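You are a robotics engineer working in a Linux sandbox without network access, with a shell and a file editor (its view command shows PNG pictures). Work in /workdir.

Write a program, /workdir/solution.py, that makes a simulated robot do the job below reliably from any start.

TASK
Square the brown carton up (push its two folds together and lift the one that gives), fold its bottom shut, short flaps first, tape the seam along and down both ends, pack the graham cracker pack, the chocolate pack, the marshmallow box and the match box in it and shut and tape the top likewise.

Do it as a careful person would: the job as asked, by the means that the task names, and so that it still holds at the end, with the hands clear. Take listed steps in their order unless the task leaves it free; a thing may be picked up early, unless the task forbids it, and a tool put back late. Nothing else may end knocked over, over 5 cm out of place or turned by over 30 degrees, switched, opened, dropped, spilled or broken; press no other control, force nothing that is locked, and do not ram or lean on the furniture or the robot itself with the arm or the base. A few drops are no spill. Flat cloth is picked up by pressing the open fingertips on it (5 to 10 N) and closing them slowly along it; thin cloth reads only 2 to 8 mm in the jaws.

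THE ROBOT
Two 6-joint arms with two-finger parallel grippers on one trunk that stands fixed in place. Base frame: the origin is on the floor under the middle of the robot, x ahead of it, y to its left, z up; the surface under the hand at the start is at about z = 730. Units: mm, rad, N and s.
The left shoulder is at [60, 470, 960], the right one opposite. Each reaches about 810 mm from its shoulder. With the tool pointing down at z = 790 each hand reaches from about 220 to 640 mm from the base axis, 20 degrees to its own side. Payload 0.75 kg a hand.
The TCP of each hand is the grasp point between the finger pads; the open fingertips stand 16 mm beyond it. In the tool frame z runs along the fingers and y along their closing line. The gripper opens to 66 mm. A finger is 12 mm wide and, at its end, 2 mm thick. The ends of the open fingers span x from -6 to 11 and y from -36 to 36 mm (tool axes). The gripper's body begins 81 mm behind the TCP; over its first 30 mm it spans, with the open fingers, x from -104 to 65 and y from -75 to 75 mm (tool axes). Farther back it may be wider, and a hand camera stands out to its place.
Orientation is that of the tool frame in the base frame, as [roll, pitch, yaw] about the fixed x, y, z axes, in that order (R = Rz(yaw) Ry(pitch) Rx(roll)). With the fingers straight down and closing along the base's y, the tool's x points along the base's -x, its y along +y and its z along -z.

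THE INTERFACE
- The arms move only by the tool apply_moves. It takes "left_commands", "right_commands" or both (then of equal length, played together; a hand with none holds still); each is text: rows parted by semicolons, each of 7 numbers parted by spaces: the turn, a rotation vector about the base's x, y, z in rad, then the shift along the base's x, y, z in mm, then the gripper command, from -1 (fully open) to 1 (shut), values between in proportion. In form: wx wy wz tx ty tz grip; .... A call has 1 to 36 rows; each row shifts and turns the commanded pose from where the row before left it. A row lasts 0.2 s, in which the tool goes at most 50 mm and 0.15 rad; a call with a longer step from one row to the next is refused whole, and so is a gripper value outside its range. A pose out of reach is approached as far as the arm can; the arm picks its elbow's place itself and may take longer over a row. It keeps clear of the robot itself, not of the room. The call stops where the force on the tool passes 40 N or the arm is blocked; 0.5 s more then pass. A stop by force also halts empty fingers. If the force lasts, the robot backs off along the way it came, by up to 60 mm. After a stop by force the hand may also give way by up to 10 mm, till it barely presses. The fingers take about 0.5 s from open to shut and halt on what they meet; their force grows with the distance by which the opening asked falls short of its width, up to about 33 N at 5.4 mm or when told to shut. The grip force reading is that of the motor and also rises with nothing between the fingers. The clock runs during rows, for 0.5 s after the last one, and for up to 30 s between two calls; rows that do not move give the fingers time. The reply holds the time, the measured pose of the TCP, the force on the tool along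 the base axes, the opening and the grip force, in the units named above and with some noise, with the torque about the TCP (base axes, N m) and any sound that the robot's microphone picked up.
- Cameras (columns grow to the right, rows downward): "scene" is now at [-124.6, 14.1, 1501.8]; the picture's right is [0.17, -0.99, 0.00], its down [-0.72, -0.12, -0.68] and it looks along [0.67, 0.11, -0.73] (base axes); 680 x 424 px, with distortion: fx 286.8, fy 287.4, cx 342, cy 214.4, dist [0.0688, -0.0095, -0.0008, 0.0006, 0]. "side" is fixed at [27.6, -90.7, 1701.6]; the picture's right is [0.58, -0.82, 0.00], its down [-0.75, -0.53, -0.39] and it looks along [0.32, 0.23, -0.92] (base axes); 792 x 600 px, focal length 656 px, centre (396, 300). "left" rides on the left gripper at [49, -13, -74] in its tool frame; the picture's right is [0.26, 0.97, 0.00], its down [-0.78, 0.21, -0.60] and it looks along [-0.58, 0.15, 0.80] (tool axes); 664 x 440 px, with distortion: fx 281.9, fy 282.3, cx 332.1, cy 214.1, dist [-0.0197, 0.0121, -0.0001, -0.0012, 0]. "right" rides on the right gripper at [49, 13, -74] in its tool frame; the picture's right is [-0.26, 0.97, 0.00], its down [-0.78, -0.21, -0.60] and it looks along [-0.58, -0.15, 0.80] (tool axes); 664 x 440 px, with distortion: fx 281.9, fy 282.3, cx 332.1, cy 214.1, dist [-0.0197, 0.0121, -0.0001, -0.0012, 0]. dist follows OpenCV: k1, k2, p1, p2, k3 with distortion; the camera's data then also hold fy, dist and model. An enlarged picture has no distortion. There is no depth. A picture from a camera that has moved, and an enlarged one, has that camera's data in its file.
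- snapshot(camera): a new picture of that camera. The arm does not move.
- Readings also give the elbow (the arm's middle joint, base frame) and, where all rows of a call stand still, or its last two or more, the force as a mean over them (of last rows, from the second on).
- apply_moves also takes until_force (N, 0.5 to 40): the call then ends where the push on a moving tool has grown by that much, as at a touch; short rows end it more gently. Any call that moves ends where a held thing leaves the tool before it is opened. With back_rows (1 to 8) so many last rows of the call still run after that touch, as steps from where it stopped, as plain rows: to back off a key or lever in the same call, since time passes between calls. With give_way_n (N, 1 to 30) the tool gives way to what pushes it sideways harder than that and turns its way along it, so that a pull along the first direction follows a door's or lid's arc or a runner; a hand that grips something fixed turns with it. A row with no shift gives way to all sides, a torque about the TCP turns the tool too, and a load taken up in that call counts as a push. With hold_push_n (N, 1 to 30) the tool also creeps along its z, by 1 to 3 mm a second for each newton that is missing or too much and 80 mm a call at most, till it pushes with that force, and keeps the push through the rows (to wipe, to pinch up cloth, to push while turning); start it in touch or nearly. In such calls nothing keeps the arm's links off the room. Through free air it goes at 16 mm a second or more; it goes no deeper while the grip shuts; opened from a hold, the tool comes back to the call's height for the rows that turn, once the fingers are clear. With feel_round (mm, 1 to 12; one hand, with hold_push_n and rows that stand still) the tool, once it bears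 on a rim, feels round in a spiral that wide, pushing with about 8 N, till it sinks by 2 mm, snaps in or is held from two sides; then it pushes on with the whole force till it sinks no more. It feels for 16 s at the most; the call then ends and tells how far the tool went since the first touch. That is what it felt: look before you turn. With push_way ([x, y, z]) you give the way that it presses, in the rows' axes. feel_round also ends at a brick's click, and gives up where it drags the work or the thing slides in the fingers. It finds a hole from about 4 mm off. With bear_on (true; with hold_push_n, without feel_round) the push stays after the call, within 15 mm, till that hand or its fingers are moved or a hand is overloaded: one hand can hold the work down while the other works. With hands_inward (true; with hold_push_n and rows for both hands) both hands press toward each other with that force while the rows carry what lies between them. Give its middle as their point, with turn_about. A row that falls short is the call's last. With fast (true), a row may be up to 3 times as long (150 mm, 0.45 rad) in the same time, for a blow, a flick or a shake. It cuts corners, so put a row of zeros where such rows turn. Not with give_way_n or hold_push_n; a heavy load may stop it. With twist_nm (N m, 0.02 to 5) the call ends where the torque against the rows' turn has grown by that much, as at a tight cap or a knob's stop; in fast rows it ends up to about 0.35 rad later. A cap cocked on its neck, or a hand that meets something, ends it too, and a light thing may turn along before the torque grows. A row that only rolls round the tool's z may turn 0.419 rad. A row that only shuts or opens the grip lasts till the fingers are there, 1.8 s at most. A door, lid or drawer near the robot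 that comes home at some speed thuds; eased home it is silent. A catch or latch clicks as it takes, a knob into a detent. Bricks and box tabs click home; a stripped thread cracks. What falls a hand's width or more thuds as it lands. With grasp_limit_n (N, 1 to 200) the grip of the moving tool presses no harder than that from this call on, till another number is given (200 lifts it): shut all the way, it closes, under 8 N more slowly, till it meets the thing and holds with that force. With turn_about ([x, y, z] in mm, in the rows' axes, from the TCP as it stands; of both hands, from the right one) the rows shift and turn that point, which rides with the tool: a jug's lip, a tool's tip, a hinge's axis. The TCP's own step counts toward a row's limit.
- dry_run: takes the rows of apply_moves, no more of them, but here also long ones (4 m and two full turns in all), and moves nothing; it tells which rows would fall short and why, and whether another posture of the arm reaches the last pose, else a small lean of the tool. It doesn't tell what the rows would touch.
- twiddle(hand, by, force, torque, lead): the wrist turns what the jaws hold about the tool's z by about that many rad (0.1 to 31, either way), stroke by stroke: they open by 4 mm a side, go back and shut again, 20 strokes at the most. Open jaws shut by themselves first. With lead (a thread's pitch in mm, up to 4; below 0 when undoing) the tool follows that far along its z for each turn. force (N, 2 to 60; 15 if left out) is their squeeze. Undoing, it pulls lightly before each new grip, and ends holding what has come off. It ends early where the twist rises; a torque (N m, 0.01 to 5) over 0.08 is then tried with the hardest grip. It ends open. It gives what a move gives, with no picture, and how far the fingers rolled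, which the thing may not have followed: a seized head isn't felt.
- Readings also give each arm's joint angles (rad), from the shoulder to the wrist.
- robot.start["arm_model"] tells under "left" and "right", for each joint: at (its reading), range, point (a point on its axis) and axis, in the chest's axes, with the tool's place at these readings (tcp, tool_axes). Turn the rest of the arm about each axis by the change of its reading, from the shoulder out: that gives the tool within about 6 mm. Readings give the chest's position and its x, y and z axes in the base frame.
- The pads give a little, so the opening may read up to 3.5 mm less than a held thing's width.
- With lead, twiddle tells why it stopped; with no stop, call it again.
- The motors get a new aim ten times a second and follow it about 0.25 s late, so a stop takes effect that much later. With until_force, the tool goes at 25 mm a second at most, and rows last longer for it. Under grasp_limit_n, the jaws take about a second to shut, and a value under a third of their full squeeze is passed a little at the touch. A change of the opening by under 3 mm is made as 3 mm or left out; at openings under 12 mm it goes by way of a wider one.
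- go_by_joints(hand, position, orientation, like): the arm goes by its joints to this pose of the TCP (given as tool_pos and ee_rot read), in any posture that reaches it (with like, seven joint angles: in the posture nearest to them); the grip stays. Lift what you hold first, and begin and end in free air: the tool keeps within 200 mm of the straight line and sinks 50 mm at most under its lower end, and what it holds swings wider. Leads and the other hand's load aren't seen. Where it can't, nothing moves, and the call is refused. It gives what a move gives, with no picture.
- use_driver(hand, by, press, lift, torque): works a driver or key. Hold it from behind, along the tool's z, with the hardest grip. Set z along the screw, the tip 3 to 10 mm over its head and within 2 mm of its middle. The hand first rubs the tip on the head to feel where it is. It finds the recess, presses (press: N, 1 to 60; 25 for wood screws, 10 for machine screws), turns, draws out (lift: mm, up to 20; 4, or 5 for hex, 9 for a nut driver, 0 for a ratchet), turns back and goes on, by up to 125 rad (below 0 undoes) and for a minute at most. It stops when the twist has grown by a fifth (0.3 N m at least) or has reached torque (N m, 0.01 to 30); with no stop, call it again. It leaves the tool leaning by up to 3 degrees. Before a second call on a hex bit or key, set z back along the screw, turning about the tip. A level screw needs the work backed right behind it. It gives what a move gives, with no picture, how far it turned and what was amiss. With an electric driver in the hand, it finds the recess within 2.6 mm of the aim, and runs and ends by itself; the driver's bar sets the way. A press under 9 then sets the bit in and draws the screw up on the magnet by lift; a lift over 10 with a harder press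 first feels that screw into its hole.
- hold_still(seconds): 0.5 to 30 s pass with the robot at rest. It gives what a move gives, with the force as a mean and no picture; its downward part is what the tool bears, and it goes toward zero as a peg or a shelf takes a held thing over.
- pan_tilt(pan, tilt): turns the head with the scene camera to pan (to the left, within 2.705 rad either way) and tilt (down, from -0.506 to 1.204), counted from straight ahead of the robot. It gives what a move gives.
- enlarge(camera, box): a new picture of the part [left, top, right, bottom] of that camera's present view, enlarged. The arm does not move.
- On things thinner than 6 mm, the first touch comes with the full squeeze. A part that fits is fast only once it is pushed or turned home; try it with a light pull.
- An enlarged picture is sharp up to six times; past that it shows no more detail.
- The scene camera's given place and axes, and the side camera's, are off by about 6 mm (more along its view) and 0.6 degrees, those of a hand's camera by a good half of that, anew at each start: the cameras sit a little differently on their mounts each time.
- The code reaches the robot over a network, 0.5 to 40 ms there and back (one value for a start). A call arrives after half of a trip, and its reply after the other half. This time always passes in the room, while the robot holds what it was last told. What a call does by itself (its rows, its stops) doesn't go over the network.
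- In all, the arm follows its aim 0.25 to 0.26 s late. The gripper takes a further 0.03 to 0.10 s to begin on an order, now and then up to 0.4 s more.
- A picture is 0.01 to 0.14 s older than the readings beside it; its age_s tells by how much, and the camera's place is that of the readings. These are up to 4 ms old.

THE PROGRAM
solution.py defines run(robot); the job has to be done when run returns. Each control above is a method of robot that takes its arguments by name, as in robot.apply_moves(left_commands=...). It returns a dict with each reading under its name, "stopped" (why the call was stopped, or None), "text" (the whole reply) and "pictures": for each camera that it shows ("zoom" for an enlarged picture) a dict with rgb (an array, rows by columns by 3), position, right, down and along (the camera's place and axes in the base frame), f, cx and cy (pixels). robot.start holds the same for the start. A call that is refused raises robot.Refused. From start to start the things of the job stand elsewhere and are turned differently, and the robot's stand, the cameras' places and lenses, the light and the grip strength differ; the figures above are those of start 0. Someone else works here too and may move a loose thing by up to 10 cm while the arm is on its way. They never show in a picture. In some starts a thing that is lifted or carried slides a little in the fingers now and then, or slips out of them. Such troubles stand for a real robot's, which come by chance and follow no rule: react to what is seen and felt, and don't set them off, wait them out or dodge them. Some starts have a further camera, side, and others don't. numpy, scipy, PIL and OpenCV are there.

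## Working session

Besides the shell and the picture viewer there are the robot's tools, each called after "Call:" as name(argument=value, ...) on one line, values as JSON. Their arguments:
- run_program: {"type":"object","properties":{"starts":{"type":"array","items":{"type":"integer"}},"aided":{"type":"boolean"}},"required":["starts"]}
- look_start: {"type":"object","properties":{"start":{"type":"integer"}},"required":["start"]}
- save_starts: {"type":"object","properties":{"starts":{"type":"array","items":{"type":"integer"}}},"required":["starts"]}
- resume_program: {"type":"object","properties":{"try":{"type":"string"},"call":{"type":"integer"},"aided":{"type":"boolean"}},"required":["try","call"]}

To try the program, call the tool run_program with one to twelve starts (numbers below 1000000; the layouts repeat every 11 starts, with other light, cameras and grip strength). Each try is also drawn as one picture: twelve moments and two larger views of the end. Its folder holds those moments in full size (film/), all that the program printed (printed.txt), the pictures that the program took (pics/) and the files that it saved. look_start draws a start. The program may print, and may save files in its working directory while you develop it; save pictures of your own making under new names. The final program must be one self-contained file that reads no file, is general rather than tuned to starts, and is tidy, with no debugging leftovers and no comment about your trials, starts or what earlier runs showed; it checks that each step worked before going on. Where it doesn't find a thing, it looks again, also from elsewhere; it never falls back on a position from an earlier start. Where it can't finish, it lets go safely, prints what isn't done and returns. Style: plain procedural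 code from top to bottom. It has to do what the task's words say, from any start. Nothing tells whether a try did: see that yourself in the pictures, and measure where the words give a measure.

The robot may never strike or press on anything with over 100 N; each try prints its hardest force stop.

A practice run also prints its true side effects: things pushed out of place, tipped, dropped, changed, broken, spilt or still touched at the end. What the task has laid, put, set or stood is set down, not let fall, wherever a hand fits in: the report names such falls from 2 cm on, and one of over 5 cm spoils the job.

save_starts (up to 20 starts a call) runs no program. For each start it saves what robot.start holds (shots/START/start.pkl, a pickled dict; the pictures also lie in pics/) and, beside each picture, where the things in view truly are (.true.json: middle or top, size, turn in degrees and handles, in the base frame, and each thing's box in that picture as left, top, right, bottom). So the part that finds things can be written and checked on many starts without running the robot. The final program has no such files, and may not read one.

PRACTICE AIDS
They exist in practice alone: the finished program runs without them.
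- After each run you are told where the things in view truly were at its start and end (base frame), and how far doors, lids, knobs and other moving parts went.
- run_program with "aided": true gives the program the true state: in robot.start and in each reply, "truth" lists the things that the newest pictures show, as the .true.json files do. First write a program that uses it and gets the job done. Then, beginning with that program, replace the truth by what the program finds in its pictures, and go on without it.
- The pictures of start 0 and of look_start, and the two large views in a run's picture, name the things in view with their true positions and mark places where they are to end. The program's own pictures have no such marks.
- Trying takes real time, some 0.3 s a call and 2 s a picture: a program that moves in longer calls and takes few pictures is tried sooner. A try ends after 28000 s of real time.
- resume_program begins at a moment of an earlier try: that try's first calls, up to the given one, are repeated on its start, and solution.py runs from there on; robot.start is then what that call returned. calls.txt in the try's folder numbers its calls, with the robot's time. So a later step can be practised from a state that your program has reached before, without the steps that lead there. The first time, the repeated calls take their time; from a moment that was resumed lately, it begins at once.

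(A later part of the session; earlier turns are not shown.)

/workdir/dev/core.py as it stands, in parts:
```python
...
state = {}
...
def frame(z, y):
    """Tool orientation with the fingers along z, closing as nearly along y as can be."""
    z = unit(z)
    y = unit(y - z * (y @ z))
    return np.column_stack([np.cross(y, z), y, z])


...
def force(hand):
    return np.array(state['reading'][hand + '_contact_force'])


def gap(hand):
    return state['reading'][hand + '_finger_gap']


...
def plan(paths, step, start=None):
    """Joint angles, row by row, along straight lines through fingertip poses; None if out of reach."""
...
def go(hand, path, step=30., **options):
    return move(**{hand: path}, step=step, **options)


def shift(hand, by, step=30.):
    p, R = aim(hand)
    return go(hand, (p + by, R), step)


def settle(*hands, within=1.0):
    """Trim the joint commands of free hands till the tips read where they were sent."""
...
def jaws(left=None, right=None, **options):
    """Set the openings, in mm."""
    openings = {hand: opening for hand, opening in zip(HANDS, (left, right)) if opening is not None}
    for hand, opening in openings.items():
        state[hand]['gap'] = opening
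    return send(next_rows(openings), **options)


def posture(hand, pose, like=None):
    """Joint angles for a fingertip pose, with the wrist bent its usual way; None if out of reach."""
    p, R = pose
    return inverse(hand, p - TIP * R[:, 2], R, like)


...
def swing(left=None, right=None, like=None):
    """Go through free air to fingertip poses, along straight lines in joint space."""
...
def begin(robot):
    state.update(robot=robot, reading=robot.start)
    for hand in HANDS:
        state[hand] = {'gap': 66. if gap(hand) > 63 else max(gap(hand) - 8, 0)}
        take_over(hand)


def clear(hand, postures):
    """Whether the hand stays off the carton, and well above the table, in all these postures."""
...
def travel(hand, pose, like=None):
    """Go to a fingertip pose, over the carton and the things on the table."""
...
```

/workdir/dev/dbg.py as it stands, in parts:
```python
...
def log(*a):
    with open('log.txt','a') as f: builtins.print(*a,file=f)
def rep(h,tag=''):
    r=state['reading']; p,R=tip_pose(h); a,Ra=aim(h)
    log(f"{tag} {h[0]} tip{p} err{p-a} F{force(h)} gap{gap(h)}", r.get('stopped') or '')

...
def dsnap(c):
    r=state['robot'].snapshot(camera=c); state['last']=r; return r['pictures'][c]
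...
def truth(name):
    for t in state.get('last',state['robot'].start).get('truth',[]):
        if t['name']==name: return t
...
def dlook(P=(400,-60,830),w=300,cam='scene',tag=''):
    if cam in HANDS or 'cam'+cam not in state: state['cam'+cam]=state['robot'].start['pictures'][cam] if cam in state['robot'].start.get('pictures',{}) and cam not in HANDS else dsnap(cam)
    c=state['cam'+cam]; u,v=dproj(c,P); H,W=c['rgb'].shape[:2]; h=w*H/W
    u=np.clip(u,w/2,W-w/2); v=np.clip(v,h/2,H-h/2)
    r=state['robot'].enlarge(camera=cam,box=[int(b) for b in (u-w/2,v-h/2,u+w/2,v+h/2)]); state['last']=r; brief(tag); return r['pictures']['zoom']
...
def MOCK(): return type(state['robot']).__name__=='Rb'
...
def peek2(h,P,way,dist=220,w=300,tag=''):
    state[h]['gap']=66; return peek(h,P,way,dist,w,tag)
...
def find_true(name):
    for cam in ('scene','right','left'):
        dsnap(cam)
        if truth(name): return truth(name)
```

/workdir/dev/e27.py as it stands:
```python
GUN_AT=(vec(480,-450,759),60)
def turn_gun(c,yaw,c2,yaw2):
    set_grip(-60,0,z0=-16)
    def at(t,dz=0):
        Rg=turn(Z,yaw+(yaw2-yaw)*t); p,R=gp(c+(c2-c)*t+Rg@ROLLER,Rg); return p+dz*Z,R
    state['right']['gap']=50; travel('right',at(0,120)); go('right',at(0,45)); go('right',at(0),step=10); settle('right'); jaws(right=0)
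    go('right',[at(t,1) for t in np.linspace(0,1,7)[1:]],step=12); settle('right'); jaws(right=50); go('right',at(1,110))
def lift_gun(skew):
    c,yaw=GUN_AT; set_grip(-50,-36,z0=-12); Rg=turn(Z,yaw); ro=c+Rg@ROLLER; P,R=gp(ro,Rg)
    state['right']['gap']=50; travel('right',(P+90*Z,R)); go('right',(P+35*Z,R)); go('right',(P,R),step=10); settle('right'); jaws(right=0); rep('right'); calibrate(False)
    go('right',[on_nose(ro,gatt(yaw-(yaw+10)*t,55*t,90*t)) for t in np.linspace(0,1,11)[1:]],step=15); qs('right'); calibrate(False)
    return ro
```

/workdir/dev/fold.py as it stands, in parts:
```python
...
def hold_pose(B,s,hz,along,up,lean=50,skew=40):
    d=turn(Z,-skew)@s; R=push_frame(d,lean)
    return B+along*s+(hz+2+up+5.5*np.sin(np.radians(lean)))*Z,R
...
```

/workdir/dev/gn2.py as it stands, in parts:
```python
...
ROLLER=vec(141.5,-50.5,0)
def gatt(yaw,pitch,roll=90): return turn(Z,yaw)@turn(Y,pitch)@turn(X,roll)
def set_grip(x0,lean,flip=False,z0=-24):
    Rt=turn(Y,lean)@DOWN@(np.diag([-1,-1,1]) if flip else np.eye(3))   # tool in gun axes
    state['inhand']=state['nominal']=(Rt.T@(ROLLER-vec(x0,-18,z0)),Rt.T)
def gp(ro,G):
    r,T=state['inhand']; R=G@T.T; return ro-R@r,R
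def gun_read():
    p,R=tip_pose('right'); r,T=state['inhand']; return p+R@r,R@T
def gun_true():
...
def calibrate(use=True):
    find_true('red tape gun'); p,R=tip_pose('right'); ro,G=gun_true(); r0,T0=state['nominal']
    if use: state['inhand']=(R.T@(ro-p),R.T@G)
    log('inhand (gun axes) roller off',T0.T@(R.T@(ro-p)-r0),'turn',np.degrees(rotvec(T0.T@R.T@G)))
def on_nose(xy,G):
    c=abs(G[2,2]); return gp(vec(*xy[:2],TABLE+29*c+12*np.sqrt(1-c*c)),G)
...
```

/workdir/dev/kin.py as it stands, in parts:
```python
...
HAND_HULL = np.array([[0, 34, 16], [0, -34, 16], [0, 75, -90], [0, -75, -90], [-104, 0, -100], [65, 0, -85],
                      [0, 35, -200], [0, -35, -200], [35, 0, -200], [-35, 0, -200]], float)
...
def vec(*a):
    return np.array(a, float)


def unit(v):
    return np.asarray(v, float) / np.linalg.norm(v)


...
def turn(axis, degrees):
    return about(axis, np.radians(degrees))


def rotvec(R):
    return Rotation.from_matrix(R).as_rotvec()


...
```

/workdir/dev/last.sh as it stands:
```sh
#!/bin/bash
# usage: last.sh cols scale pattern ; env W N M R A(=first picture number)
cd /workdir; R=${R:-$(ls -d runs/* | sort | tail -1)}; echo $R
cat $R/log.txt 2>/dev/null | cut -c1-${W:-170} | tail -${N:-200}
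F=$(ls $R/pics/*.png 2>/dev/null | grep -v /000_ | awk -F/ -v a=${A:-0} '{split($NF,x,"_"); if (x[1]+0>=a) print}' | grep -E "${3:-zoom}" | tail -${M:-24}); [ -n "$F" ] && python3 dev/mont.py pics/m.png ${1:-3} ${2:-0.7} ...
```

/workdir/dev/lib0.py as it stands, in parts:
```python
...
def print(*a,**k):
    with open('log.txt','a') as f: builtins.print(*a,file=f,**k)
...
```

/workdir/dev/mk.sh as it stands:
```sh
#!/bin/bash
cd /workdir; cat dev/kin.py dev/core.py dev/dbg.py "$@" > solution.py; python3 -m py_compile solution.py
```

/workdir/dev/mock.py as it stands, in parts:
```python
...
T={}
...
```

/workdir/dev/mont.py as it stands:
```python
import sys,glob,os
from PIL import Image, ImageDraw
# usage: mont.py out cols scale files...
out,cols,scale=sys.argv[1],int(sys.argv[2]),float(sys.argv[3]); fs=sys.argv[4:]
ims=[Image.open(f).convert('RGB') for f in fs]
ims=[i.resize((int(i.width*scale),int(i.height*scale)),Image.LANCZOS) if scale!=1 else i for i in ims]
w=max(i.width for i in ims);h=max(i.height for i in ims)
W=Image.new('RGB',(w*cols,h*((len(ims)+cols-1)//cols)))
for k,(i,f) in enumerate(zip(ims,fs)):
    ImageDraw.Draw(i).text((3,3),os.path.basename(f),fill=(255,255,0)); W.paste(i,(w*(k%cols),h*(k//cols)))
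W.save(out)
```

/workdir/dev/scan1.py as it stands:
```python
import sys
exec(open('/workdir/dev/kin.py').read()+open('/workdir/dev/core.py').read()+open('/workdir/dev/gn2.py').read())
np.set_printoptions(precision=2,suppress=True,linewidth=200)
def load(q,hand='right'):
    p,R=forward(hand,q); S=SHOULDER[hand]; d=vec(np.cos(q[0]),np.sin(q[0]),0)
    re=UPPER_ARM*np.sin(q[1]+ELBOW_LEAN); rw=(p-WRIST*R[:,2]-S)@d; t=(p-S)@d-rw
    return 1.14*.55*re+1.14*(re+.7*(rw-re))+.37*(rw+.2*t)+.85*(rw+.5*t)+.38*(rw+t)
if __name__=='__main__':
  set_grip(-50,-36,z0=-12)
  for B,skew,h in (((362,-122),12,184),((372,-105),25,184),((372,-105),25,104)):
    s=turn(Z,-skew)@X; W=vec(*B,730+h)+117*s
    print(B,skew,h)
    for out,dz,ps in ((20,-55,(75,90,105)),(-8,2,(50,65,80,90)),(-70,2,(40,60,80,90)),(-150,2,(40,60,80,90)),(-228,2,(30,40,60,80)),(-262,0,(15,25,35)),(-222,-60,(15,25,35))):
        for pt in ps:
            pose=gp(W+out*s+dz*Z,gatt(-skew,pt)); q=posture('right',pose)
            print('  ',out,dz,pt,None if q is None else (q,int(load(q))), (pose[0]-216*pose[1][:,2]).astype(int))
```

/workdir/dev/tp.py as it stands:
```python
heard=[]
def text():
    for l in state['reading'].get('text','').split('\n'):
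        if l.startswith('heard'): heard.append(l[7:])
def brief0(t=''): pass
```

View /workdir/pics/m.png

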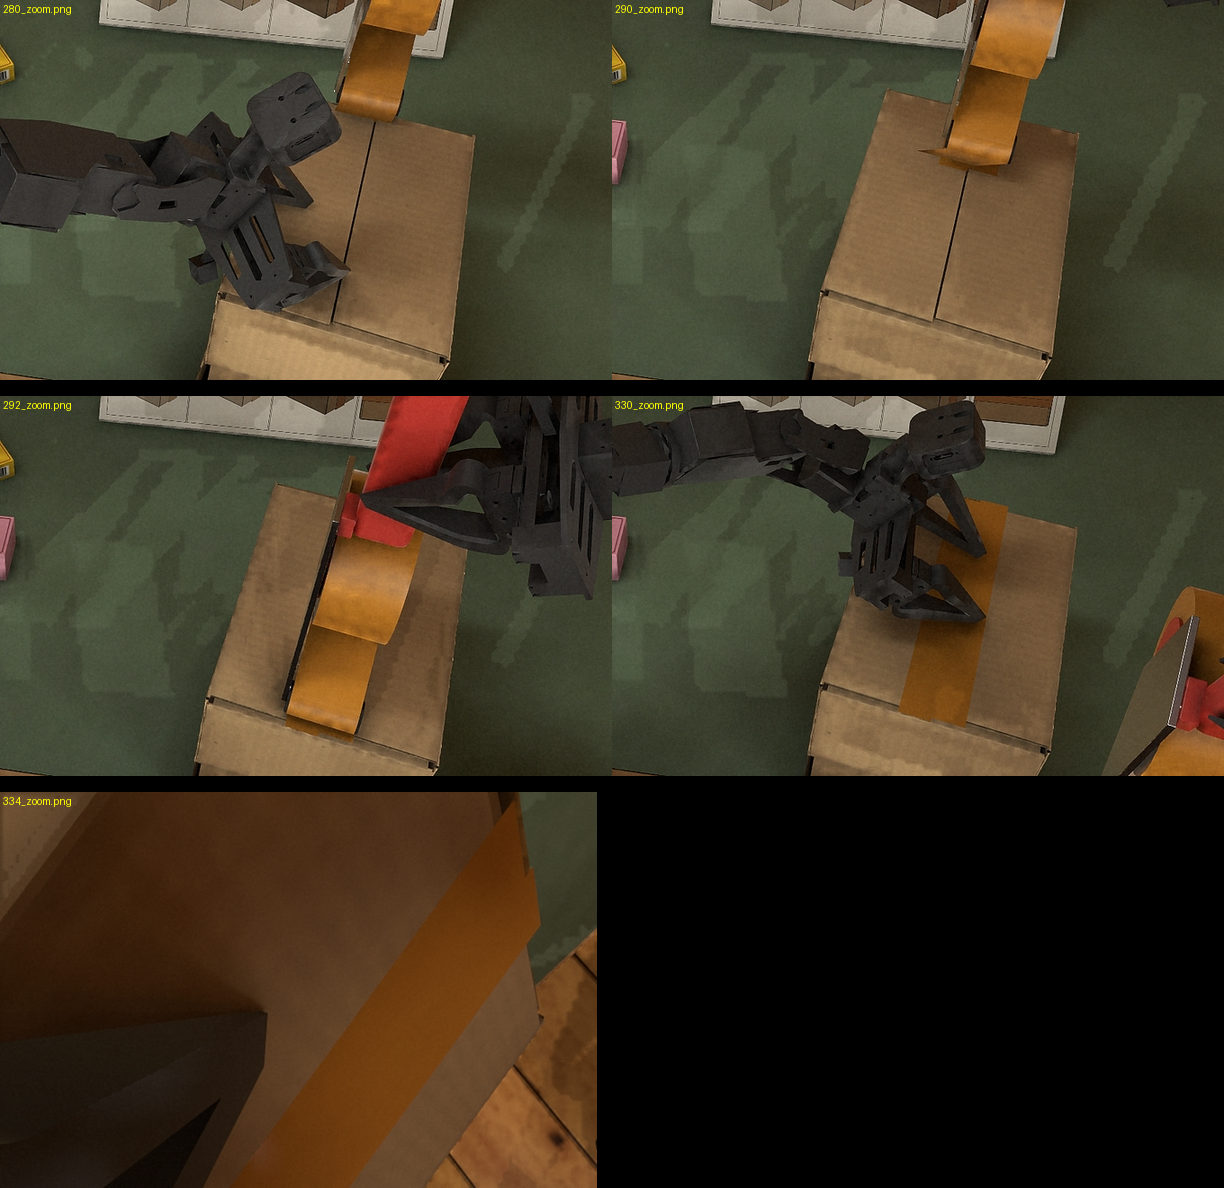

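```bash
cd /workdir; grep -n "" runs/060_start10/calls.txt | sed -n '248,292p' | cut -d: -f2 | tr '\n' ';'
```

```text
248 372.2 s apply_moves;249 372.2 s enlarge;250 379.6 s apply_moves;251 379.7 s enlarge;252 381.2 s apply_moves;253 385.1 s apply_moves;254 387.6 s apply_moves;255 388.4 s apply_moves;256 389.1 s apply_moves;257 389.1 s snapshot;258 392.7 s apply_moves;259 393.8 s apply_moves;260 395.5 s apply_moves;261 397.4 s apply_moves;262 397.4 s snapshot;263 399.0 s apply_moves;264 399.0 s snapshot;265 400.1 s apply_moves;266 400.1 s snapshot;267 401.1 s apply_moves;268 401.1 s snapshot;269 402.0 s apply_moves;270 402.1 s snapshot;271 403.0 s apply_moves;272 403.0 s snapshot;273 403.9 s apply_moves;274 403.9 s snapshot;275 404.9 s apply_moves;276 404.9 s snapshot;277 405.8 s apply_moves;278 405.9 s snapshot;279 406.8 s apply_moves;280 406.8 s snapshot;281 407.8 s apply_moves;282 407.8 s snapshot;283 408.7 s apply_moves;284 408.7 s snapshot;285 413.9 s apply_moves;286 413.9 s snapshot;287 418.2 s apply_moves;288 418.2 s enlarge;289 419.6 s apply_moves;290 421.9 s apply_moves;291 421.9 s snapshot;292 421.9 s enlarge;
```

```bash
cd /workdir; cat >> dev/tp.py <<'E'
def tape_setup(B,skew,h):
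    global brief; brief=brief0
    s=turn(Z,-skew)@X; w=np.cross(Z,s); W=B+117*s+h*Z
    def L(tag='',cam=None,always=True):
        dlook((400,-100,900),260,'side') if cam=='side' else dlook((380,-100,880),200,'scene') if cam else dsnap('scene')
        ro,G=gun_true(); r=ro-W; t=truth('brown carton inside')
        if always or heard: log(tag,'roller %.0f %.0f %.0f'%(r@s,r@w,r[2]),'pitch %.0f'%np.degrees(np.arctan2(-G[2,0],G[:,0]@s)),'tq %.2f'%(state['reading']['right_ft_torque']@w),'F',np.round(force('right')),'gap',gap('right'),heard,t and (t['top'][:2],t['yaw']))
        heard.clear()
    P=lambda out,dz,pitch,side=0: gp(W+out*s+dz*Z+side*w,gatt(-skew,pitch))
    return s,w,W,L,P
E
cat > dev/e30.py <<'E'
def run(robot):
    begin(robot); B=vec(363,-122.5,730); s,w,W,L,P=tape_setup(B,12,184); set_grip(-50,-36,z0=-12)
    if MOCK(): swing(left=hold_pose(B,s,182,30,0,lean=55,skew=80)); swing(right=P(-258,0,25),like=vec(0,0,0,1.6,-1.2,1))
    shift('left',-30*Z,6); calibrate()
    go('right',P(-262,-6,3),step=8); settle('right',within=2); calibrate(); go('right',P(-258,-6,3),step=8); settle('right',within=2); L('free')
    for o in (-246,-240,-234,-228): go('right',P(o,-6,3),step=4); L('pressed')
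    for z in (-14,-22,-30,-38,-46,-54): go('right',P(-228,z,3),step=4); L('down')
    go('right',[P(-262,-50,5),P(-262,0,30)],step=6); L('off');  go('right',[P(-262,60,45),P(-262,60,45,-120)],step=12); L('away',1)
    ro=vec(500,-420,730); go('right',gp(ro+200*Z,gatt(-10,45))); go('right',[on_nose(ro,gatt(-10,45*t,90*t)) for t in (1,.8,.6,.4,.2,.05)],step=15); jaws(right=66); shift('right',120*Z)
    state['bulk']=(B,s,vec(120,86,190))
    R=frame(unit(vec(.25,.55,-.8)),vec(-.3,1,0)); 
    peek2('right',W-30*Z,unit(vec(-.5,.4,-.75)),210,300)
E
dev/mk.sh dev/fold.py dev/gn2.py dev/tp.py dev/e30.py; python3 -W ignore dev/mock.py 10 v | tail -3
```

```text
Traceback (most recent call last):
  File "/workdir/dev/mock.py", line 27, in <module>
    rb=Rb(); G['run'](rb); print('mock ok',rb.n,'calls',rb.r['t'],'s')
             ~~~~~~~~^^^^
  File "solution.py", line 521, in run
    for z in (-14,-22,-30,-38,-46,-54): go('right',P(-228,z,3),step=4); L('down')
                                        ~~^^^^^^^^^^^^^^^^^^^^^^^^^^^^
  File "solution.py", line 247, in go
    return move(**{hand: path}, step=step, **options)
  File "solution.py", line 242, in move
    raise Trouble('a pose is out of reach')
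Trouble: a pose is out of reach
```

```bash
cd /workdir; python3 - <<'E'
exec(open('dev/scan1.py').read().split("if __name__")[0])
for lean in (-40,-45):
  set_grip(-60,lean,flip=True,z0=-14)
  for c in ((480,-450,759),(450,-420,759)):
    for yaw in (0,15,30,45,60,75):
        c=vec(*c); Rg=turn(Z,yaw); ro=c+Rg@ROLLER; P=gp(ro,Rg); out=[]
        for like in (vec(0,0,0,1.2,1,-2.5),vec(0,0,0,1.2,1,2.9),vec(0,0,0,-1.8,-1,0)):
            q=posture('right',P,like)
            if q is None: continue
            pl=plan({'right':[on_nose(ro,gatt(yaw-(yaw+10)*t,55*t,90*t)) for t in np.linspace(0,1,11)[1:]]},15,{'right':q})
            out.append((q,None if pl is None else pl['right'][-1]))
        print(lean,c[:2],yaw,out)
E
```

```text
-40 [ 480. -450.] 0 []
-40 [ 480. -450.] 15 [(array([-0.21,  0.44,  2.51, -0.6 , -0.54, -2.98]), array([-0.29,  0.34,  1.89, -1.87, -1.  ,  0.36]))]
-40 [ 480. -450.] 30 [(array([-0.35,  0.48,  2.38,  1.93,  0.56,  0.41]), None), (array([-0.35,  0.48,  2.38,  1.93,  0.56,  0.41]), None), (array([-0.35,  0.48,  2.38, -1.21, -0.56, -2.73]), array([-0.19,  0.31,  1.94, -1.81, -0.92,  0.36]))]
-40 [ 480. -450.] 45 [(array([-0.43,  0.54,  2.21,  1.42,  0.65,  0.64]), None), (array([-0.43,  0.54,  2.21,  1.42,  0.65,  0.64]), None), (array([-0.43,  0.54,  2.21, -1.72, -0.65, -2.5 ]), array([-0.1 ,  0.27,  2.01, -1.74, -0.84,  0.34]))]
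-40 [ 480. -450.] 60 [(array([-0.45,  0.62,  2.  ,  1.08,  0.81,  0.76]), None), (array([-0.45,  0.62,  2.  , -2.06, -0.81, -2.38]), array([-0.01,  0.21,  2.1 , -1.66, -0.77,  0.31]))]
-40 [ 480. -450.] 75 [(array([-0.43,  0.71,  1.77,  0.85,  1.  ,  0.8 ]), None), (array([-0.43,  0.71,  1.77, -2.29, -1.  , -2.34]), array([ 0.08,  0.14,  2.21, -1.56, -0.71,  0.26]))]
-40 [ 450. -420.] 0 [(array([ 0.17,  0.42,  2.66, -2.96,  0.64, -0.02]), None)]
-40 [ 450. -420.] 15 []
-40 [ 450. -420.] 30 [(array([-0.28,  0.44,  2.52,  2.15,  0.59,  0.23]), None), (array([-0.28,  0.44,  2.52,  2.15,  0.59,  0.23]), None), (array([-0.28,  0.44,  2.52, -0.99, -0.59, -2.91]), array([-0.12,  0.22,  2.08, -1.73, -0.86,  0.31]))]
-40 [ 450. -420.] 45 [(array([-0.37,  0.49,  2.35,  1.6 ,  0.63,  0.48]), None), (array([-0.37,  0.49,  2.35,  1.6 ,  0.63,  0.48]), None), (array([-0.37,  0.49,  2.35, -1.54, -0.63, -2.67]), array([-0.02,  0.19,  2.13, -1.65, -0.78,  0.29]))]
-40 [ 450. -420.] 60 [(array([-0.4 ,  0.56,  2.16,  1.2 ,  0.75,  0.64]), None), (array([-0.4 ,  0.56,  2.16, -1.94, -0.75, -2.5 ]), array([ 0.09,  0.13,  2.21, -1.55, -0.7 ,  0.26]))]
-40 [ 450. -420.] 75 [(array([-0.39,  0.64,  1.95,  0.93,  0.92,  0.72]), None), (array([-0.39,  0.64,  1.95, -2.21, -0.92, -2.42]), array([ 0.19,  0.07,  2.31, -1.44, -0.63,  0.2 ]))]
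-45 [ 480. -450.] 0 []
-45 [ 480. -450.] 15 []
-45 [ 480. -450.] 30 [(array([-0.39,  0.52,  2.4 ,  2.02,  0.67,  0.28]), None), (array([-0.39,  0.52,  2.4 ,  2.02,  0.67,  0.28]), None), (array([-0.39,  0.52,  2.4 , -1.13, -0.67, -2.86]), array([-0.16,  0.27,  1.96, -1.86, -0.82,  0.42]))]
-45 [ 480. -450.] 45 [(array([-0.47,  0.58,  2.21,  1.52,  0.74,  0.51]), None), (array([-0.47,  0.58,  2.21,  1.52,  0.74,  0.51]), None), (array([-0.47,  0.58,  2.21, -1.63, -0.74, -2.63]), array([-0.06,  0.23,  2.02, -1.79, -0.74,  0.42]))]
-45 [ 480. -450.] 60 [(array([-0.48,  0.65,  1.99,  1.16,  0.88,  0.66]), None), (array([-0.48,  0.65,  1.99, -1.98, -0.88, -2.48]), array([ 0.03,  0.17,  2.11, -1.71, -0.66,  0.39]))]
-45 [ 480. -450.] 75 [(array([-0.46,  0.75,  1.75,  0.91,  1.06,  0.73]), None), (array([-0.46,  0.75,  1.75, -2.23, -1.06, -2.41]), array([ 0.12,  0.1 ,  2.21, -1.62, -0.59,  0.35]))]
-45 [ 450. -420.] 0 [(array([ 0.18,  0.49,  2.7 , -2.97,  0.83,  0.01]), None)]
-45 [ 450. -420.] 15 []
-45 [ 450. -420.] 30 [(array([-0.32,  0.49,  2.54,  2.21,  0.72,  0.12]), None), (array([-0.32,  0.49,  2.54,  2.21,  0.72,  0.12]), None)]
-45 [ 450. -420.] 45 [(array([-0.42,  0.53,  2.36,  1.68,  0.73,  0.35]), None), (array([-0.42,  0.53,  2.36,  1.68,  0.73,  0.35]), None), (array([-0.42,  0.53,  2.36, -1.46, -0.73, -2.79]), array([ 0.03,  0.15,  2.14, -1.7 , -0.67,  0.38]))]
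-45 [ 450. -420.] 60 [(array([-0.45,  0.6 ,  2.16,  1.27,  0.83,  0.54]), None), (array([-0.45,  0.6 ,  2.16,  1.27,  0.83,  0.54]), None), (array([-0.45,  0.6 ,  2.16, -1.87, -0.83, -2.6 ]), array([ 0.13,  0.1 ,  2.22, -1.61, -0.58,  0.35]))]
-45 [ 450. -420.] 75 [(array([-0.43,  0.68,  1.93,  0.99,  0.99,  0.64]), None), (array([-0.43,  0.68,  1.93, -2.15, -0.99, -2.5 ]), array([ 0.24,  0.03,  2.3 , -1.5 , -0.51,  0.3 ]))]
```

```bash
cd /workdir; cat > dev/e31.py <<'E'
def run(robot):
    global brief
    begin(robot); brief=brief0; t=find_true('red tape gun'); c,yaw=vec(*t['centre']),t['yaw']
    turn_gun(c,yaw,vec(470,-440,759),52)
    for x0,lean,flip,z0 in ((-60,-45,True,-14),(-55,-40,True,-21),(-60,-44,False,-12),(-50,-36,False,-22)):
        t=find_true('red tape gun'); c,yaw=(vec(*t['centre']),t['yaw']) if not MOCK() else (vec(470,-440,759),52); log('VAR',x0,lean,flip,z0,c,yaw)
        set_grip(x0,lean,flip,z0); Rg=turn(Z,yaw); ro=c+Rg@ROLLER; P,R=gp(ro,Rg)
        state['right']['gap']=50; travel('right',(P+100*Z,R),like=vec(0,0,0,-1.8,-.8,-2.5) if flip else None); go('right',(P+35*Z,R)); go('right',(P,R),step=10); settle('right'); jaws(right=0); rep('right'); calibrate(False)
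        path=lambda t: on_nose(ro,gatt(yaw-(yaw-10)*t,45*t,90*t))
        go('right',[path(t) for t in np.linspace(0,1,11)[1:]],step=15); p,R=path(1); w=turn(Z,10)@Y
        for dz in (30,0,-15,-30,-45,-60,-75,30):
            go('right',(p+dz*Z,R),step=6); find_true('red tape gun'); ro2,G=gun_true(); G0=gun_read()[1]
            log('  dz',dz,'yield',np.degrees(rotvec(G0.T@G)),'tq %.2f'%(state['reading']['right_ft_torque']@w),'F',np.round(force('right')),'gap',gap('right'),'z %.0f'%ro2[2])
            if dz==-45: dlook(ro+vec(-130,-30,150),200)
        go('right',[path(t) for t in np.linspace(1,0,11)],step=15); jaws(right=50); shift('right',110*Z)
E
dev/mk.sh dev/fold.py dev/gn2.py dev/tp.py dev/e27.py dev/e31.py; python3 -W ignore dev/mock.py 10
```

```text
mock ok 79 calls 191.1 s
```

Call:
run_program(starts=[10], aided=true)

```text
start 10: the program crashed; ended at 2 s after 5 calls; force stops 0; side effects: none; picture: runs/061_start10/film.png
truly, at the start (base frame, mm): brown carton middle [460.0, 10.0, 732.0], turned -90.0 degrees; graham cracker pack middle [320.0, 268.0, 750.0], turned 77.0 degrees; brown carton inside top [415.0, 10.0, 813.0], turned -90.0 degrees; chocolate pack middle [426.0, 298.0, 743.0], turned 97.0 degrees; marshmallow box middle [516.0, 245.0, 751.0], turned -89.0 degrees; match box middle [670.0, 260.0, 743.0], turned 36.0 degrees; brown carton front bottom flap middle [369.0, 10.0, 732.0], turned to 0.0 degrees (shut 90.0, open 0.0); brown carton left bottom flap middle [373.0, 45.0, 738.0], turned to 0.0 degrees (shut 90.0, open 0.0); brown carton back bottom flap middle [369.0, -150.0, 741.0], turned to 0.0 degrees (shut 90.0, open 0.0); brown carton left wall middle [460.0, 45.0, 738.0], turned to 2.0 degrees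 (shut 90.0, open 0.0); brown carton back wall middle [460.0, -150.0, 741.0], turned to 178.0 degrees (shut 90.0, open 0.0); brown carton right bottom flap middle [373.0, -185.0, 735.0], turned to -0.0 degrees (shut 90.0, open 0.0); brown carton left top flap middle [547.0, 45.0, 738.0], turned to 0.0 degrees (shut 90.0, open 0.0); brown carton front top flap middle [551.0, 10.0, 732.0], turned to 0.0 degrees (shut 90.0, open 0.0); brown carton back top flap middle [551.0, -150.0, 741.0], turned to 0.0 degrees (shut 90.0, open 0.0)
truly, at the end (base frame, mm): brown carton middle [460.0, 10.0, 732.0], turned -90.0 degrees; graham cracker pack middle [320.0, 268.0, 750.0], turned 77.0 degrees; brown carton inside top [415.0, 10.0, 813.0], turned -90.0 degrees; chocolate pack middle [426.0, 298.0, 743.0], turned 97.0 degrees; marshmallow box middle [516.0, 245.0, 751.0], turned -89.0 degrees; match box middle [670.0, 260.0, 743.0], turned 36.0 degrees; brown carton front bottom flap middle [369.0, 10.0, 732.0], turned to 0.0 degrees (shut 90.0, open 0.0); brown carton left bottom flap middle [373.0, 45.0, 738.0], turned to 0.0 degrees (shut 90.0, open 0.0); brown carton back bottom flap middle [369.0, -150.0, 741.0], turned to 0.0 degrees (shut 90.0, open 0.0); brown carton left wall middle [460.0, 45.0, 738.0], turned to 2.0 degrees (shut 90.0, open 0.0); brown carton back wall middle [460.0, -150.0, 741.0], turned to 178.0 degrees (shut 90.0, open 0.0); brown carton right bottom flap middle [373.0, -185.0, 735.0], turned to -0.0 degrees (shut 90.0, open 0.0); brown carton front top flap middle [551.0, 10.0, 732.0], turned to 0.0 degrees (shut 90.0, open 0.0); brown carton left top flap middle [547.0, 45.0, 738.0], turned to 0.0 degrees (shut 90.0, open 0.0); brown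 carton back top flap middle [551.0, -150.0, 741.0], turned to 0.0 degrees (shut 90.0, open 0.0)
truly, parts that move: brown carton front bottom flap turns from 90 (shut) to 0 (open) degrees: 0 at the start, 0 to 0 on the way, 0 at the end; brown carton left bottom flap turns from 90 (shut) to 0 (open) degrees: 0 at the start, 0 to 0 on the way, 0 at the end; brown carton back bottom flap turns from 90 (shut) to 0 (open) degrees: 0 at the start, 0 to 0 on the way, 0 at the end; brown carton left wall turns from 90 (shut) to 0 (open) degrees: 2 at the start, 2 to 2 on the way, 2 at the end; brown carton back wall turns from 90 (shut) to 0 (open) degrees: 178 at the start, 178 to 178 on the way, 178 at the end; brown carton right bottom flap turns from 90 (shut) to 0 (open) degrees: -0 at the start, -0 to -0 on the way, -0 at the end; brown carton left top flap turns from 90 (shut) to 0 (open) degrees: 0 at the start, 0 to 0 on the way, 0 at the end; brown carton front top flap turns from 90 (shut) to 0 (open) degrees: 0 at the start, 0 to 0 on the way, 0 at the end
Traceback (most recent call last):
  File "solution.py", line 529, in run
    begin(robot); brief=brief0; t=find_true('red tape gun'); c,yaw=vec(*t['centre']),t['yaw']
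                                                                        ~^^^^^^^^^^
TypeError: 'NoneType' object is not subscriptable
```

```bash
cd /workdir; sed -i "s/begin(robot); brief=brief0; t=find_true('red tape gun'); c,yaw=vec(\*t\['centre'\]),t\['yaw'\]/begin(robot); brief=brief0; c,yaw=vec(474,-416,759),10/; s/(vec(\*t\['centre'\]),t\['yaw'\]) if not MOCK()/(vec(*t['centre']),t['yaw']) if t and not MOCK()/" dev/e31.py; dev/mk.sh dev/fold.py dev/gn2.py dev/tp.py dev/e27.py dev/e31.py; python3 -W ignore dev/mock.py 10
```

```text
mock ok 79 calls 191.1 s
```

Call:
run_program(starts=[10], aided=true)

```text
start 10: the program ran to its end; ended at 215 s after 142 calls; force stops 0; side effects: none; picture: runs/062_start10/film.png
truly, at the start (base frame, mm): brown carton middle [460.0, 10.0, 732.0], turned -90.0 degrees; graham cracker pack middle [320.0, 268.0, 750.0], turned 77.0 degrees; brown carton inside top [415.0, 10.0, 813.0], turned -90.0 degrees; chocolate pack middle [426.0, 298.0, 743.0], turned 97.0 degrees; marshmallow box middle [516.0, 245.0, 751.0], turned -89.0 degrees; match box middle [670.0, 260.0, 743.0], turned 36.0 degrees; brown carton front bottom flap middle [369.0, 10.0, 732.0], turned to 0.0 degrees (shut 90.0, open 0.0); brown carton left bottom flap middle [373.0, 45.0, 738.0], turned to 0.0 degrees (shut 90.0, open 0.0); brown carton back bottom flap middle [369.0, -150.0, 741.0], turned to 0.0 degrees (shut 90.0, open 0.0); brown carton left wall middle [460.0, 45.0, 738.0], turned to 2.0 degrees (shut 90.0, open 0.0); brown carton back wall middle [460.0, -150.0, 741.0], turned to 178.0 degrees (shut 90.0, open 0.0); brown carton right bottom flap middle [373.0, -185.0, 735.0], turned to -0.0 degrees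 (shut 90.0, open 0.0); brown carton left top flap middle [547.0, 45.0, 738.0], turned to 0.0 degrees (shut 90.0, open 0.0); brown carton front top flap middle [551.0, 10.0, 732.0], turned to 0.0 degrees (shut 90.0, open 0.0); brown carton back top flap middle [551.0, -150.0, 741.0], turned to 0.0 degrees (shut 90.0, open 0.0)
truly, at the end (base frame, mm): brown carton middle [460.0, 10.0, 732.0], turned -90.0 degrees; graham cracker pack middle [320.0, 268.0, 750.0], turned 77.0 degrees; brown carton inside top [415.0, 10.0, 813.0], turned -90.0 degrees; chocolate pack middle [426.0, 298.0, 743.0], turned 97.0 degrees; marshmallow box middle [516.0, 245.0, 751.0], turned -89.0 degrees; match box middle [670.0, 260.0, 743.0], turned 36.0 degrees; red tape gun middle [447.0, -425.0, 759.0], turned 58.0 degrees; brown carton right wall middle [460.0, -185.0, 735.0], turned to 2.0 degrees (shut 90.0, open 0.0); brown carton right bottom flap middle [373.0, -185.0, 735.0], turned to -0.0 degrees (shut 90.0, open 0.0); brown carton back wall middle [460.0, -150.0, 741.0], turned to 178.0 degrees (shut 90.0, open 0.0); brown carton back bottom flap middle [369.0, -150.0, 741.0], turned to 0.0 degrees (shut 90.0, open 0.0); brown carton back top flap middle [551.0, -150.0, 741.0], turned to 0.0 degrees (shut 90.0, open 0.0); brown carton left bottom flap middle [373.0, 45.0, 738.0], turned to 0.0 degrees (shut 90.0, open 0.0); brown carton left wall middle [460.0, 45.0, 738.0], turned to 2.0 degrees (shut 90.0, open 0.0); brown carton front bottom flap middle [369.0, 10.0, 732.0], turned to 0.0 degrees (shut 90.0, open 0.0); brown carton left top flap middle [547.0, 45.0, 738.0], turned to 0.0 degrees (shut 90.0, open 0.0)
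truly, parts that move: brown carton front bottom flap turns from 90 (shut) to 0 (open) degrees: 0 at the start, 0 to 0 on the way, 0 at the end; brown carton left bottom flap turns from 90 (shut) to 0 (open) degrees: 0 at the start, 0 to 0 on the way, 0 at the end; brown carton back bottom flap turns from 90 (shut) to 0 (open) degrees: 0 at the start, 0 to 0 on the way, 0 at the end; brown carton left wall turns from 90 (shut) to 0 (open) degrees: 2 at the start, 2 to 2 on the way, 2 at the end; brown carton back wall turns from 90 (shut) to 0 (open) degrees: 178 at the start, 178 to 178 on the way, 178 at the end; brown carton right bottom flap turns from 90 (shut) to 0 (open) degrees: -0 at the start, -0 to -0 on the way, -0 at the end; brown carton left top flap turns from 90 (shut) to 0 (open) degrees: 0 at the start, 0 to 0 on the way, 0 at the end; brown carton front top flap turns from 90 (shut) to 0 (open) degrees: 0 at the start, 0 to 0 on the way, 0 at the end
```

```bash
cd /workdir; W=200 dev/last.sh 2 0.9
```

```text
runs/062_start10
VAR -60 -45 True -14 [ 470. -441.  759.] 53.0
 r tip[ 447.1 -498.   746.5] err[-1.1  1.7  1.5] F[ 3.1 -0.8 -0.6] gap21.9 
inhand (gun axes) roller off [ 0.4 14.4 -1.3] turn [ 0.3 -0.1  0.9]
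  dz 30 yield [-2.2 -0.4 -2.3] tq 0.30 F [-1.  1. -8.] gap 21.9 z 759
  dz 0 yield [-1.5 -0.3 -1.3] tq -0.30 F [ 0. -1.  3.] gap 21.9 z 742
  dz -15 yield [-0.4  1.6  2.6] tq -0.71 F [-0. -1.  6.] gap 22.4 z 742
  dz -30 yield [0.5 1.5 5.2] tq -1.27 F [ 1. -1. 10.] gap 23.2 z 741
  dz -45 yield [-9.9 -2.6 10.2] tq -1.34 F [ 0. -0.  8.] gap 25.7 z 743
  dz -60 yield [-15.9  -6.9  14.7] tq -1.41 F [0. 0. 9.] gap 28.6 z 746
  dz -75 yield [-18.1  -9.5  17.6] tq -1.62 F [-4.  1. 10.] gap 30.5 z 747
  dz 30 yield [ -1.4 -10.8  -1.6] tq 0.34 F [-0.  0. -7.] gap 21.9 z 759
VAR -55 -40 True -21 [ 464. -432.  759.] 55.0
 r tip[ 448.4 -487.6  737.1] err[ 1.2 -0.2 -0.9] F[-1.2  1.6  2.9] gap22.1 
inhand (gun axes) roller off [-0.9 10.9  1. ] turn [ 0.2 -0.1 -0.3]
  dz 30 yield [-2.9  0.7 -1.7] tq 0.29 F [ 0.  1. -8.] gap 21.9 z 760
  dz 0 yield [-2.5  0.9 -2. ] tq -0.24 F [-0. -1.  3.] gap 21.9 z 741
  dz -15 yield [-1.6  1.8  2.6] tq -0.68 F [ 0. -1.  6.] gap 22.7 z 742
  dz -30 yield [-2.1  1.6  6.9] tq -1.11 F [0. 0. 7.] gap 23.8 z 743
  dz -45 yield [-11.2  -2.4  11.9] tq -1.06 F [ 1. -0.  7.] gap 25.9 z 744
  dz -60 yield [-14.7  -5.3  14.8] tq -1.29 F [-4.  1.  7.] gap 27.5 z 745
  dz -75 yield [-16.1  -7.   16. ] tq -1.88 F [-5.  1. 12.] gap 28.9 z 745
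  dz 30 yield [-1.9 -4.7 -2. ] tq 0.29 F [-1.  2. -8.] gap 21.6 z 758
VAR -60 -44 False -12 [ 455. -427.  759.] 57.0
 r tip[ 436.8 -487.7  747.8] err[-0.6 -0.6  0.8] F[ 2.9 -1.3  0.2] gap22.4 
inhand (gun axes) roller off [-0.3 -1.9 -0.5] turn [ 0.2 -0.1 -2.3]
  dz 30 yield [-2.1 -5.3 -1.5] tq 0.31 F [-0.  0. -8.] gap 21.9 z 751
  dz 0 yield [-1.9 -5.9  0.2] tq -0.59 F [1. 1. 6.] gap 22.1 z 742
  dz -15 yield [-4.6 -9.   5.3] tq -0.72 F [1. 1. 5.] gap 23.2 z 744
  dz -30 yield [ -7.9 -14.2   8.5] tq -0.79 F [0. 0. 6.] gap 24.6 z 746
  dz -45 yield [ -9.3 -19.4  11.7] tq -0.81 F [1. 0. 6.] gap 25.9 z 746
  dz -60 yield [-11.5 -23.6  14.6] tq -0.85 F [-1.  0.  4.] gap 27.0 z 747
  dz -75 yield [-11.  -26.7  16.7] tq -0.95 F [-4.  0.  6.] gap 27.8 z 745
  dz 30 yield [ -3.3 -35.1  -2.7] tq 0.25 F [-1.  1. -9.] gap 21.9 z 785
VAR -50 -36 False -22 [ 451. -425.  759.] 58.0
 r tip[ 436.8 -473.4  738.2] err[-3.   3.6  1.2] F[-7.6 -2.  26.1] gap21.6 
inhand (gun axes) roller off [-1.6  2.  -0.6] turn [-0.9  0.  -1.3]
  dz 30 yield [-2.9 -6.8 -2. ] tq 0.28 F [-1. -1. -8.] gap 21.6 z 754
  dz 0 yield [-3.6 -7.2  0.1] tq -0.44 F [0. 0. 6.] gap 21.9 z 743
  dz -15 yield [ -5.4 -11.2   4.9] tq -0.54 F [1. 0. 5.] gap 22.4 z 744
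  dz -30 yield [ -9.  -17.8   6.4] tq -0.67 F [1. 0. 6.] gap 23.0 z 746
  dz -45 yield [ -8.7 -21.3   9.8] tq -0.82 F [-3.  0.  6.] gap 24.0 z 745
  dz -60 yield [ -8.3 -24.4  12.7] tq -0.84 F [-4.  1.  5.] gap 25.1 z 745
  dz -75 yield [ -8.6 -27.6  16.5] tq -0.96 F [-4.  0.  7.] gap 26.5 z 747
  dz 30 yield [ -7.4 -40.5  -3.2] tq 0.23 F [-1.  0. -8.] gap 19.2 z 803
```

View /workdir/pics/m.png

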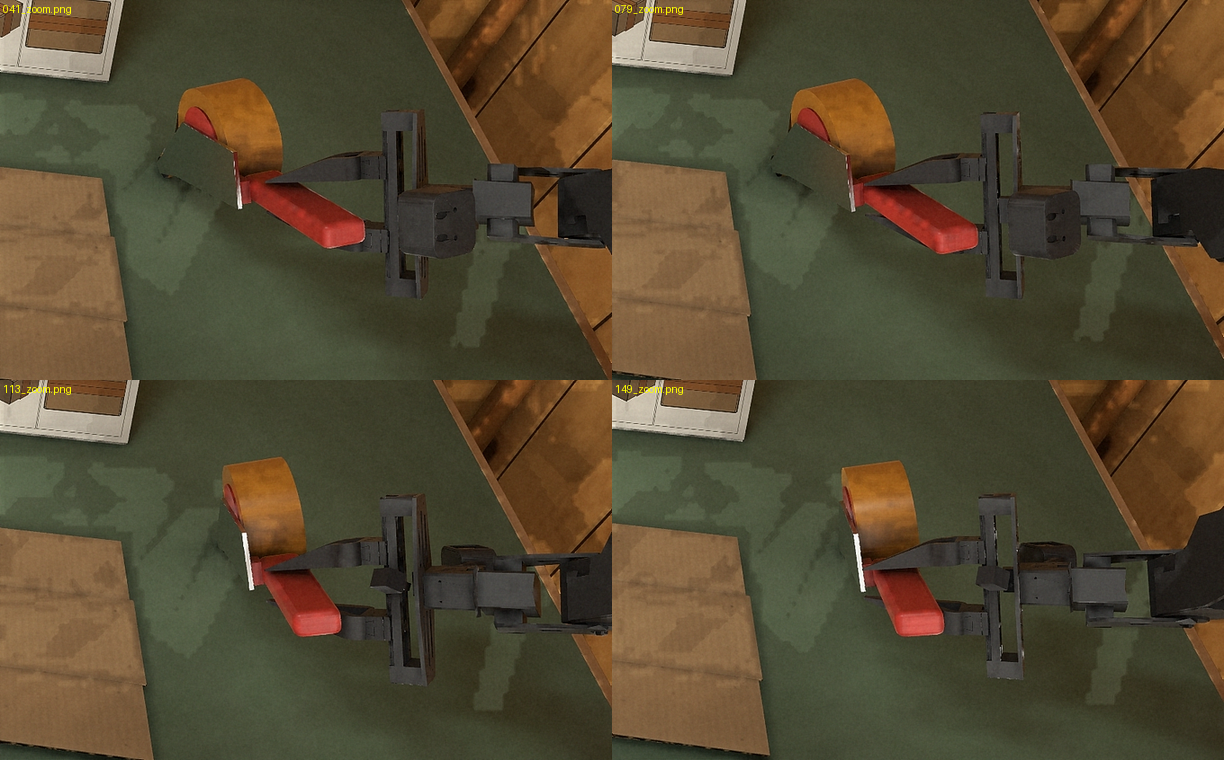

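```bash
cd /workdir
python3 - <<'E'
exec(open('dev/scan1.py').read().split("if __name__")[0])
set_grip(-60,-45,True,z0=-14)
for B,skew,h in (((362,-122),12,184),((380,-100),10,104),((372,-105),25,104)):
    s=turn(Z,-skew)@X; W=vec(*B,730+h)+117*s
    print(B,skew,h)
    for out,dz,ps in ((20,-55,(85,)),(-8,2,(45,65,85)),(-120,2,(45,65,85)),(-228,2,(45,65,85)),(-262,0,(25,)),(-222,-55,(22,28))):
        for pt in ps:
            pose=gp(W+out*s+dz*Z,gatt(-skew,pt)); q=posture('right',pose); p=pose[0]-16*pose[1][:,2]; hull=p+HAND_HULL@pose[1].T
            print('  ',out,dz,pt,None if q is None else (q,int(load(q))), (pose[0]-216*pose[1][:,2]).astype(int),'low',int(hull[:,2].min()))
E
```

```text
(362, -122) 12 184
   20 -55 85 (array([ 0.42,  0.31,  1.3 ,  0.66,  1.05, -1.17]), 1300) [ 468 -286 1214] low 1059
   -8 2 45 (array([ 0.98, -0.21,  2.04, -0.65,  0.34, -0.21]), 824) [ 217 -233 1189] low 1057
   -8 2 65 (array([ 0.69, -0.07,  1.68,  0.33,  0.7 , -1.02]), 980) [ 322 -255 1250] low 1097
   -8 2 85 (array([ 0.46,  0.23,  1.22,  0.6 ,  1.15, -1.03]), 1230) [ 441 -280 1271] low 1116
   -120 2 45 (array([ 1.39, -0.28,  2.1 , -1.03,  0.65,  0.33]), 731) [ 107 -209 1189] low 1057
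   -120 2 65 (array([ 1.  , -0.25,  1.87, -0.05,  0.65, -0.52]), 796) [ 212 -232 1250] low 1097
   -120 2 85 (array([ 0.66, -0.05,  1.59,  0.51,  0.98, -0.89]), 973) [ 331 -257 1271] low 1116
   -228 2 45 (array([ 1.77, -0.2 ,  2.03, -1.11,  0.97,  0.58]), 769) [   2 -187 1189] low 1057
   -228 2 65 (array([ 1.39, -0.31,  1.93, -0.48,  0.76,  0.07]), 723) [ 106 -209 1250] low 1097
   -228 2 85 (array([ 0.96, -0.24,  1.79,  0.3 ,  0.85, -0.55]), 797) [ 226 -234 1271] low 1116
   -262 0 25 (array([ 2.07,  0.12,  2.01, -1.37,  1.31,  0.83]), 951) [-109 -163 1093] low 992
   -222 -55 22 (array([ 2.  ,  0.22,  2.16, -1.51,  1.25,  1.06]), 943) [ -78 -170 1021] low 923
   -222 -55 28 (array([ 1.96,  0.12,  2.17, -1.47,  1.16,  1.01]), 898) [ -60 -174 1053] low 951
(380, -100) 10 104
   20 -55 85 (array([ 0.45,  0.47,  1.33,  0.74,  0.92, -1.32]), 1415) [ 492 -260 1134] low 979
   -8 2 45 (array([ 0.96, -0.02,  2.13, -1.58,  0.15,  0.71]), 946) [ 239 -216 1109] low 977
   -8 2 65 (array([ 0.69,  0.07,  1.78,  0.51,  0.49, -1.24]), 1094) [ 344 -234 1170] low 1017
   -8 2 85 (array([ 0.49,  0.35,  1.32,  0.67,  0.99, -1.18]), 1337) [ 464 -255 1191] low 1036
   -120 2 45 (array([ 1.32, -0.11,  2.23, -1.47,  0.47,  0.8 ]), 831) [ 128 -196 1109] low 977
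   -120 2 65 (array([ 0.97, -0.12,  2.01,  0.05,  0.38, -0.65]), 899) [ 234 -215 1170] low 1017
   -120 2 85 (array([ 0.67,  0.08,  1.7 ,  0.64,  0.79, -1.09]), 1081) [ 354 -236 1191] low 1036
   -228 2 45 (array([ 1.7 , -0.07,  2.18, -1.34,  0.78,  0.88]), 835) [  22 -177 1109] low 977
   -228 2 65 (array([ 1.33, -0.2 ,  2.1 , -0.58,  0.47,  0.16]), 801) [ 128 -196 1170] low 1017
   -228 2 85 (array([ 0.93, -0.12,  1.94,  0.47,  0.62, -0.78]), 894) [ 248 -217 1191] low 1036
   -262 0 25 (array([ 2.02,  0.28,  2.11, -1.51,  1.21,  1.09]), 1001) [ -89 -158 1013] low 912
   -222 -55 22 (array([ 1.94,  0.45,  2.19, -1.68,  1.2 ,  1.33]), 1013) [ -58 -163  941] low 843
   -222 -55 28 (array([ 1.89,  0.33,  2.23, -1.67,  1.1 ,  1.31]), 973) [ -40 -166  973] low 871
(372, -105) 25 104
   20 -55 85 (array([ 0.45,  0.27,  1.64,  0.71,  0.67, -1.16]), 1242) [ 438 -289 1134] low 979
   -8 2 45 (array([ 1.1 ,  0.02,  2.08, -1.42,  0.5 ,  0.76]), 966) [ 205 -180 1109] low 977
   -8 2 65 (array([ 0.79, -0.  ,  1.88, -0.1 ,  0.39, -0.45]), 1017) [ 303 -225 1170] low 1017
   -8 2 85 (array([ 0.5 ,  0.16,  1.59,  0.57,  0.76, -0.96]), 1176) [ 413 -277 1191] low 1036
   -120 2 45 (array([ 1.44,  0.06,  2.02, -1.31,  0.79,  0.84]), 982) [ 104 -133 1109] low 977
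   -120 2 65 (array([ 1.12, -0.07,  1.95, -0.64,  0.5 ,  0.24]), 940) [ 201 -178 1170] low 1017
   -120 2 85 (array([ 0.76, -0.01,  1.81,  0.36,  0.6 , -0.63]), 1008) [ 312 -230 1191] low 1036
   -228 2 45 (array([ 1.71,  0.2 ,  1.83, -1.21,  1.04,  0.87]), 1096) [   6  -87 1109] low 977
   -228 2 65 (array([ 1.44, -0.02,  1.9 , -0.85,  0.72,  0.63]), 970) [ 103 -133 1170] low 1017
   -228 2 85 (array([ 1.08, -0.09,  1.9 , -0.04,  0.54, -0.07]), 935) [ 214 -184 1191] low 1036
   -262 0 25 (array([ 1.92,  0.56,  1.61, -1.34,  1.36,  0.89]), 1310) [ -96  -39 1013] low 912
   -222 -55 22 (array([ 1.87,  0.66,  1.73, -1.45,  1.32,  1.07]), 1286) [-68 -52 941] low 843
   -222 -55 28 (array([ 1.84,  0.56,  1.78, -1.42,  1.23,  1.08]), 1244) [-51 -60 973] low 871
```

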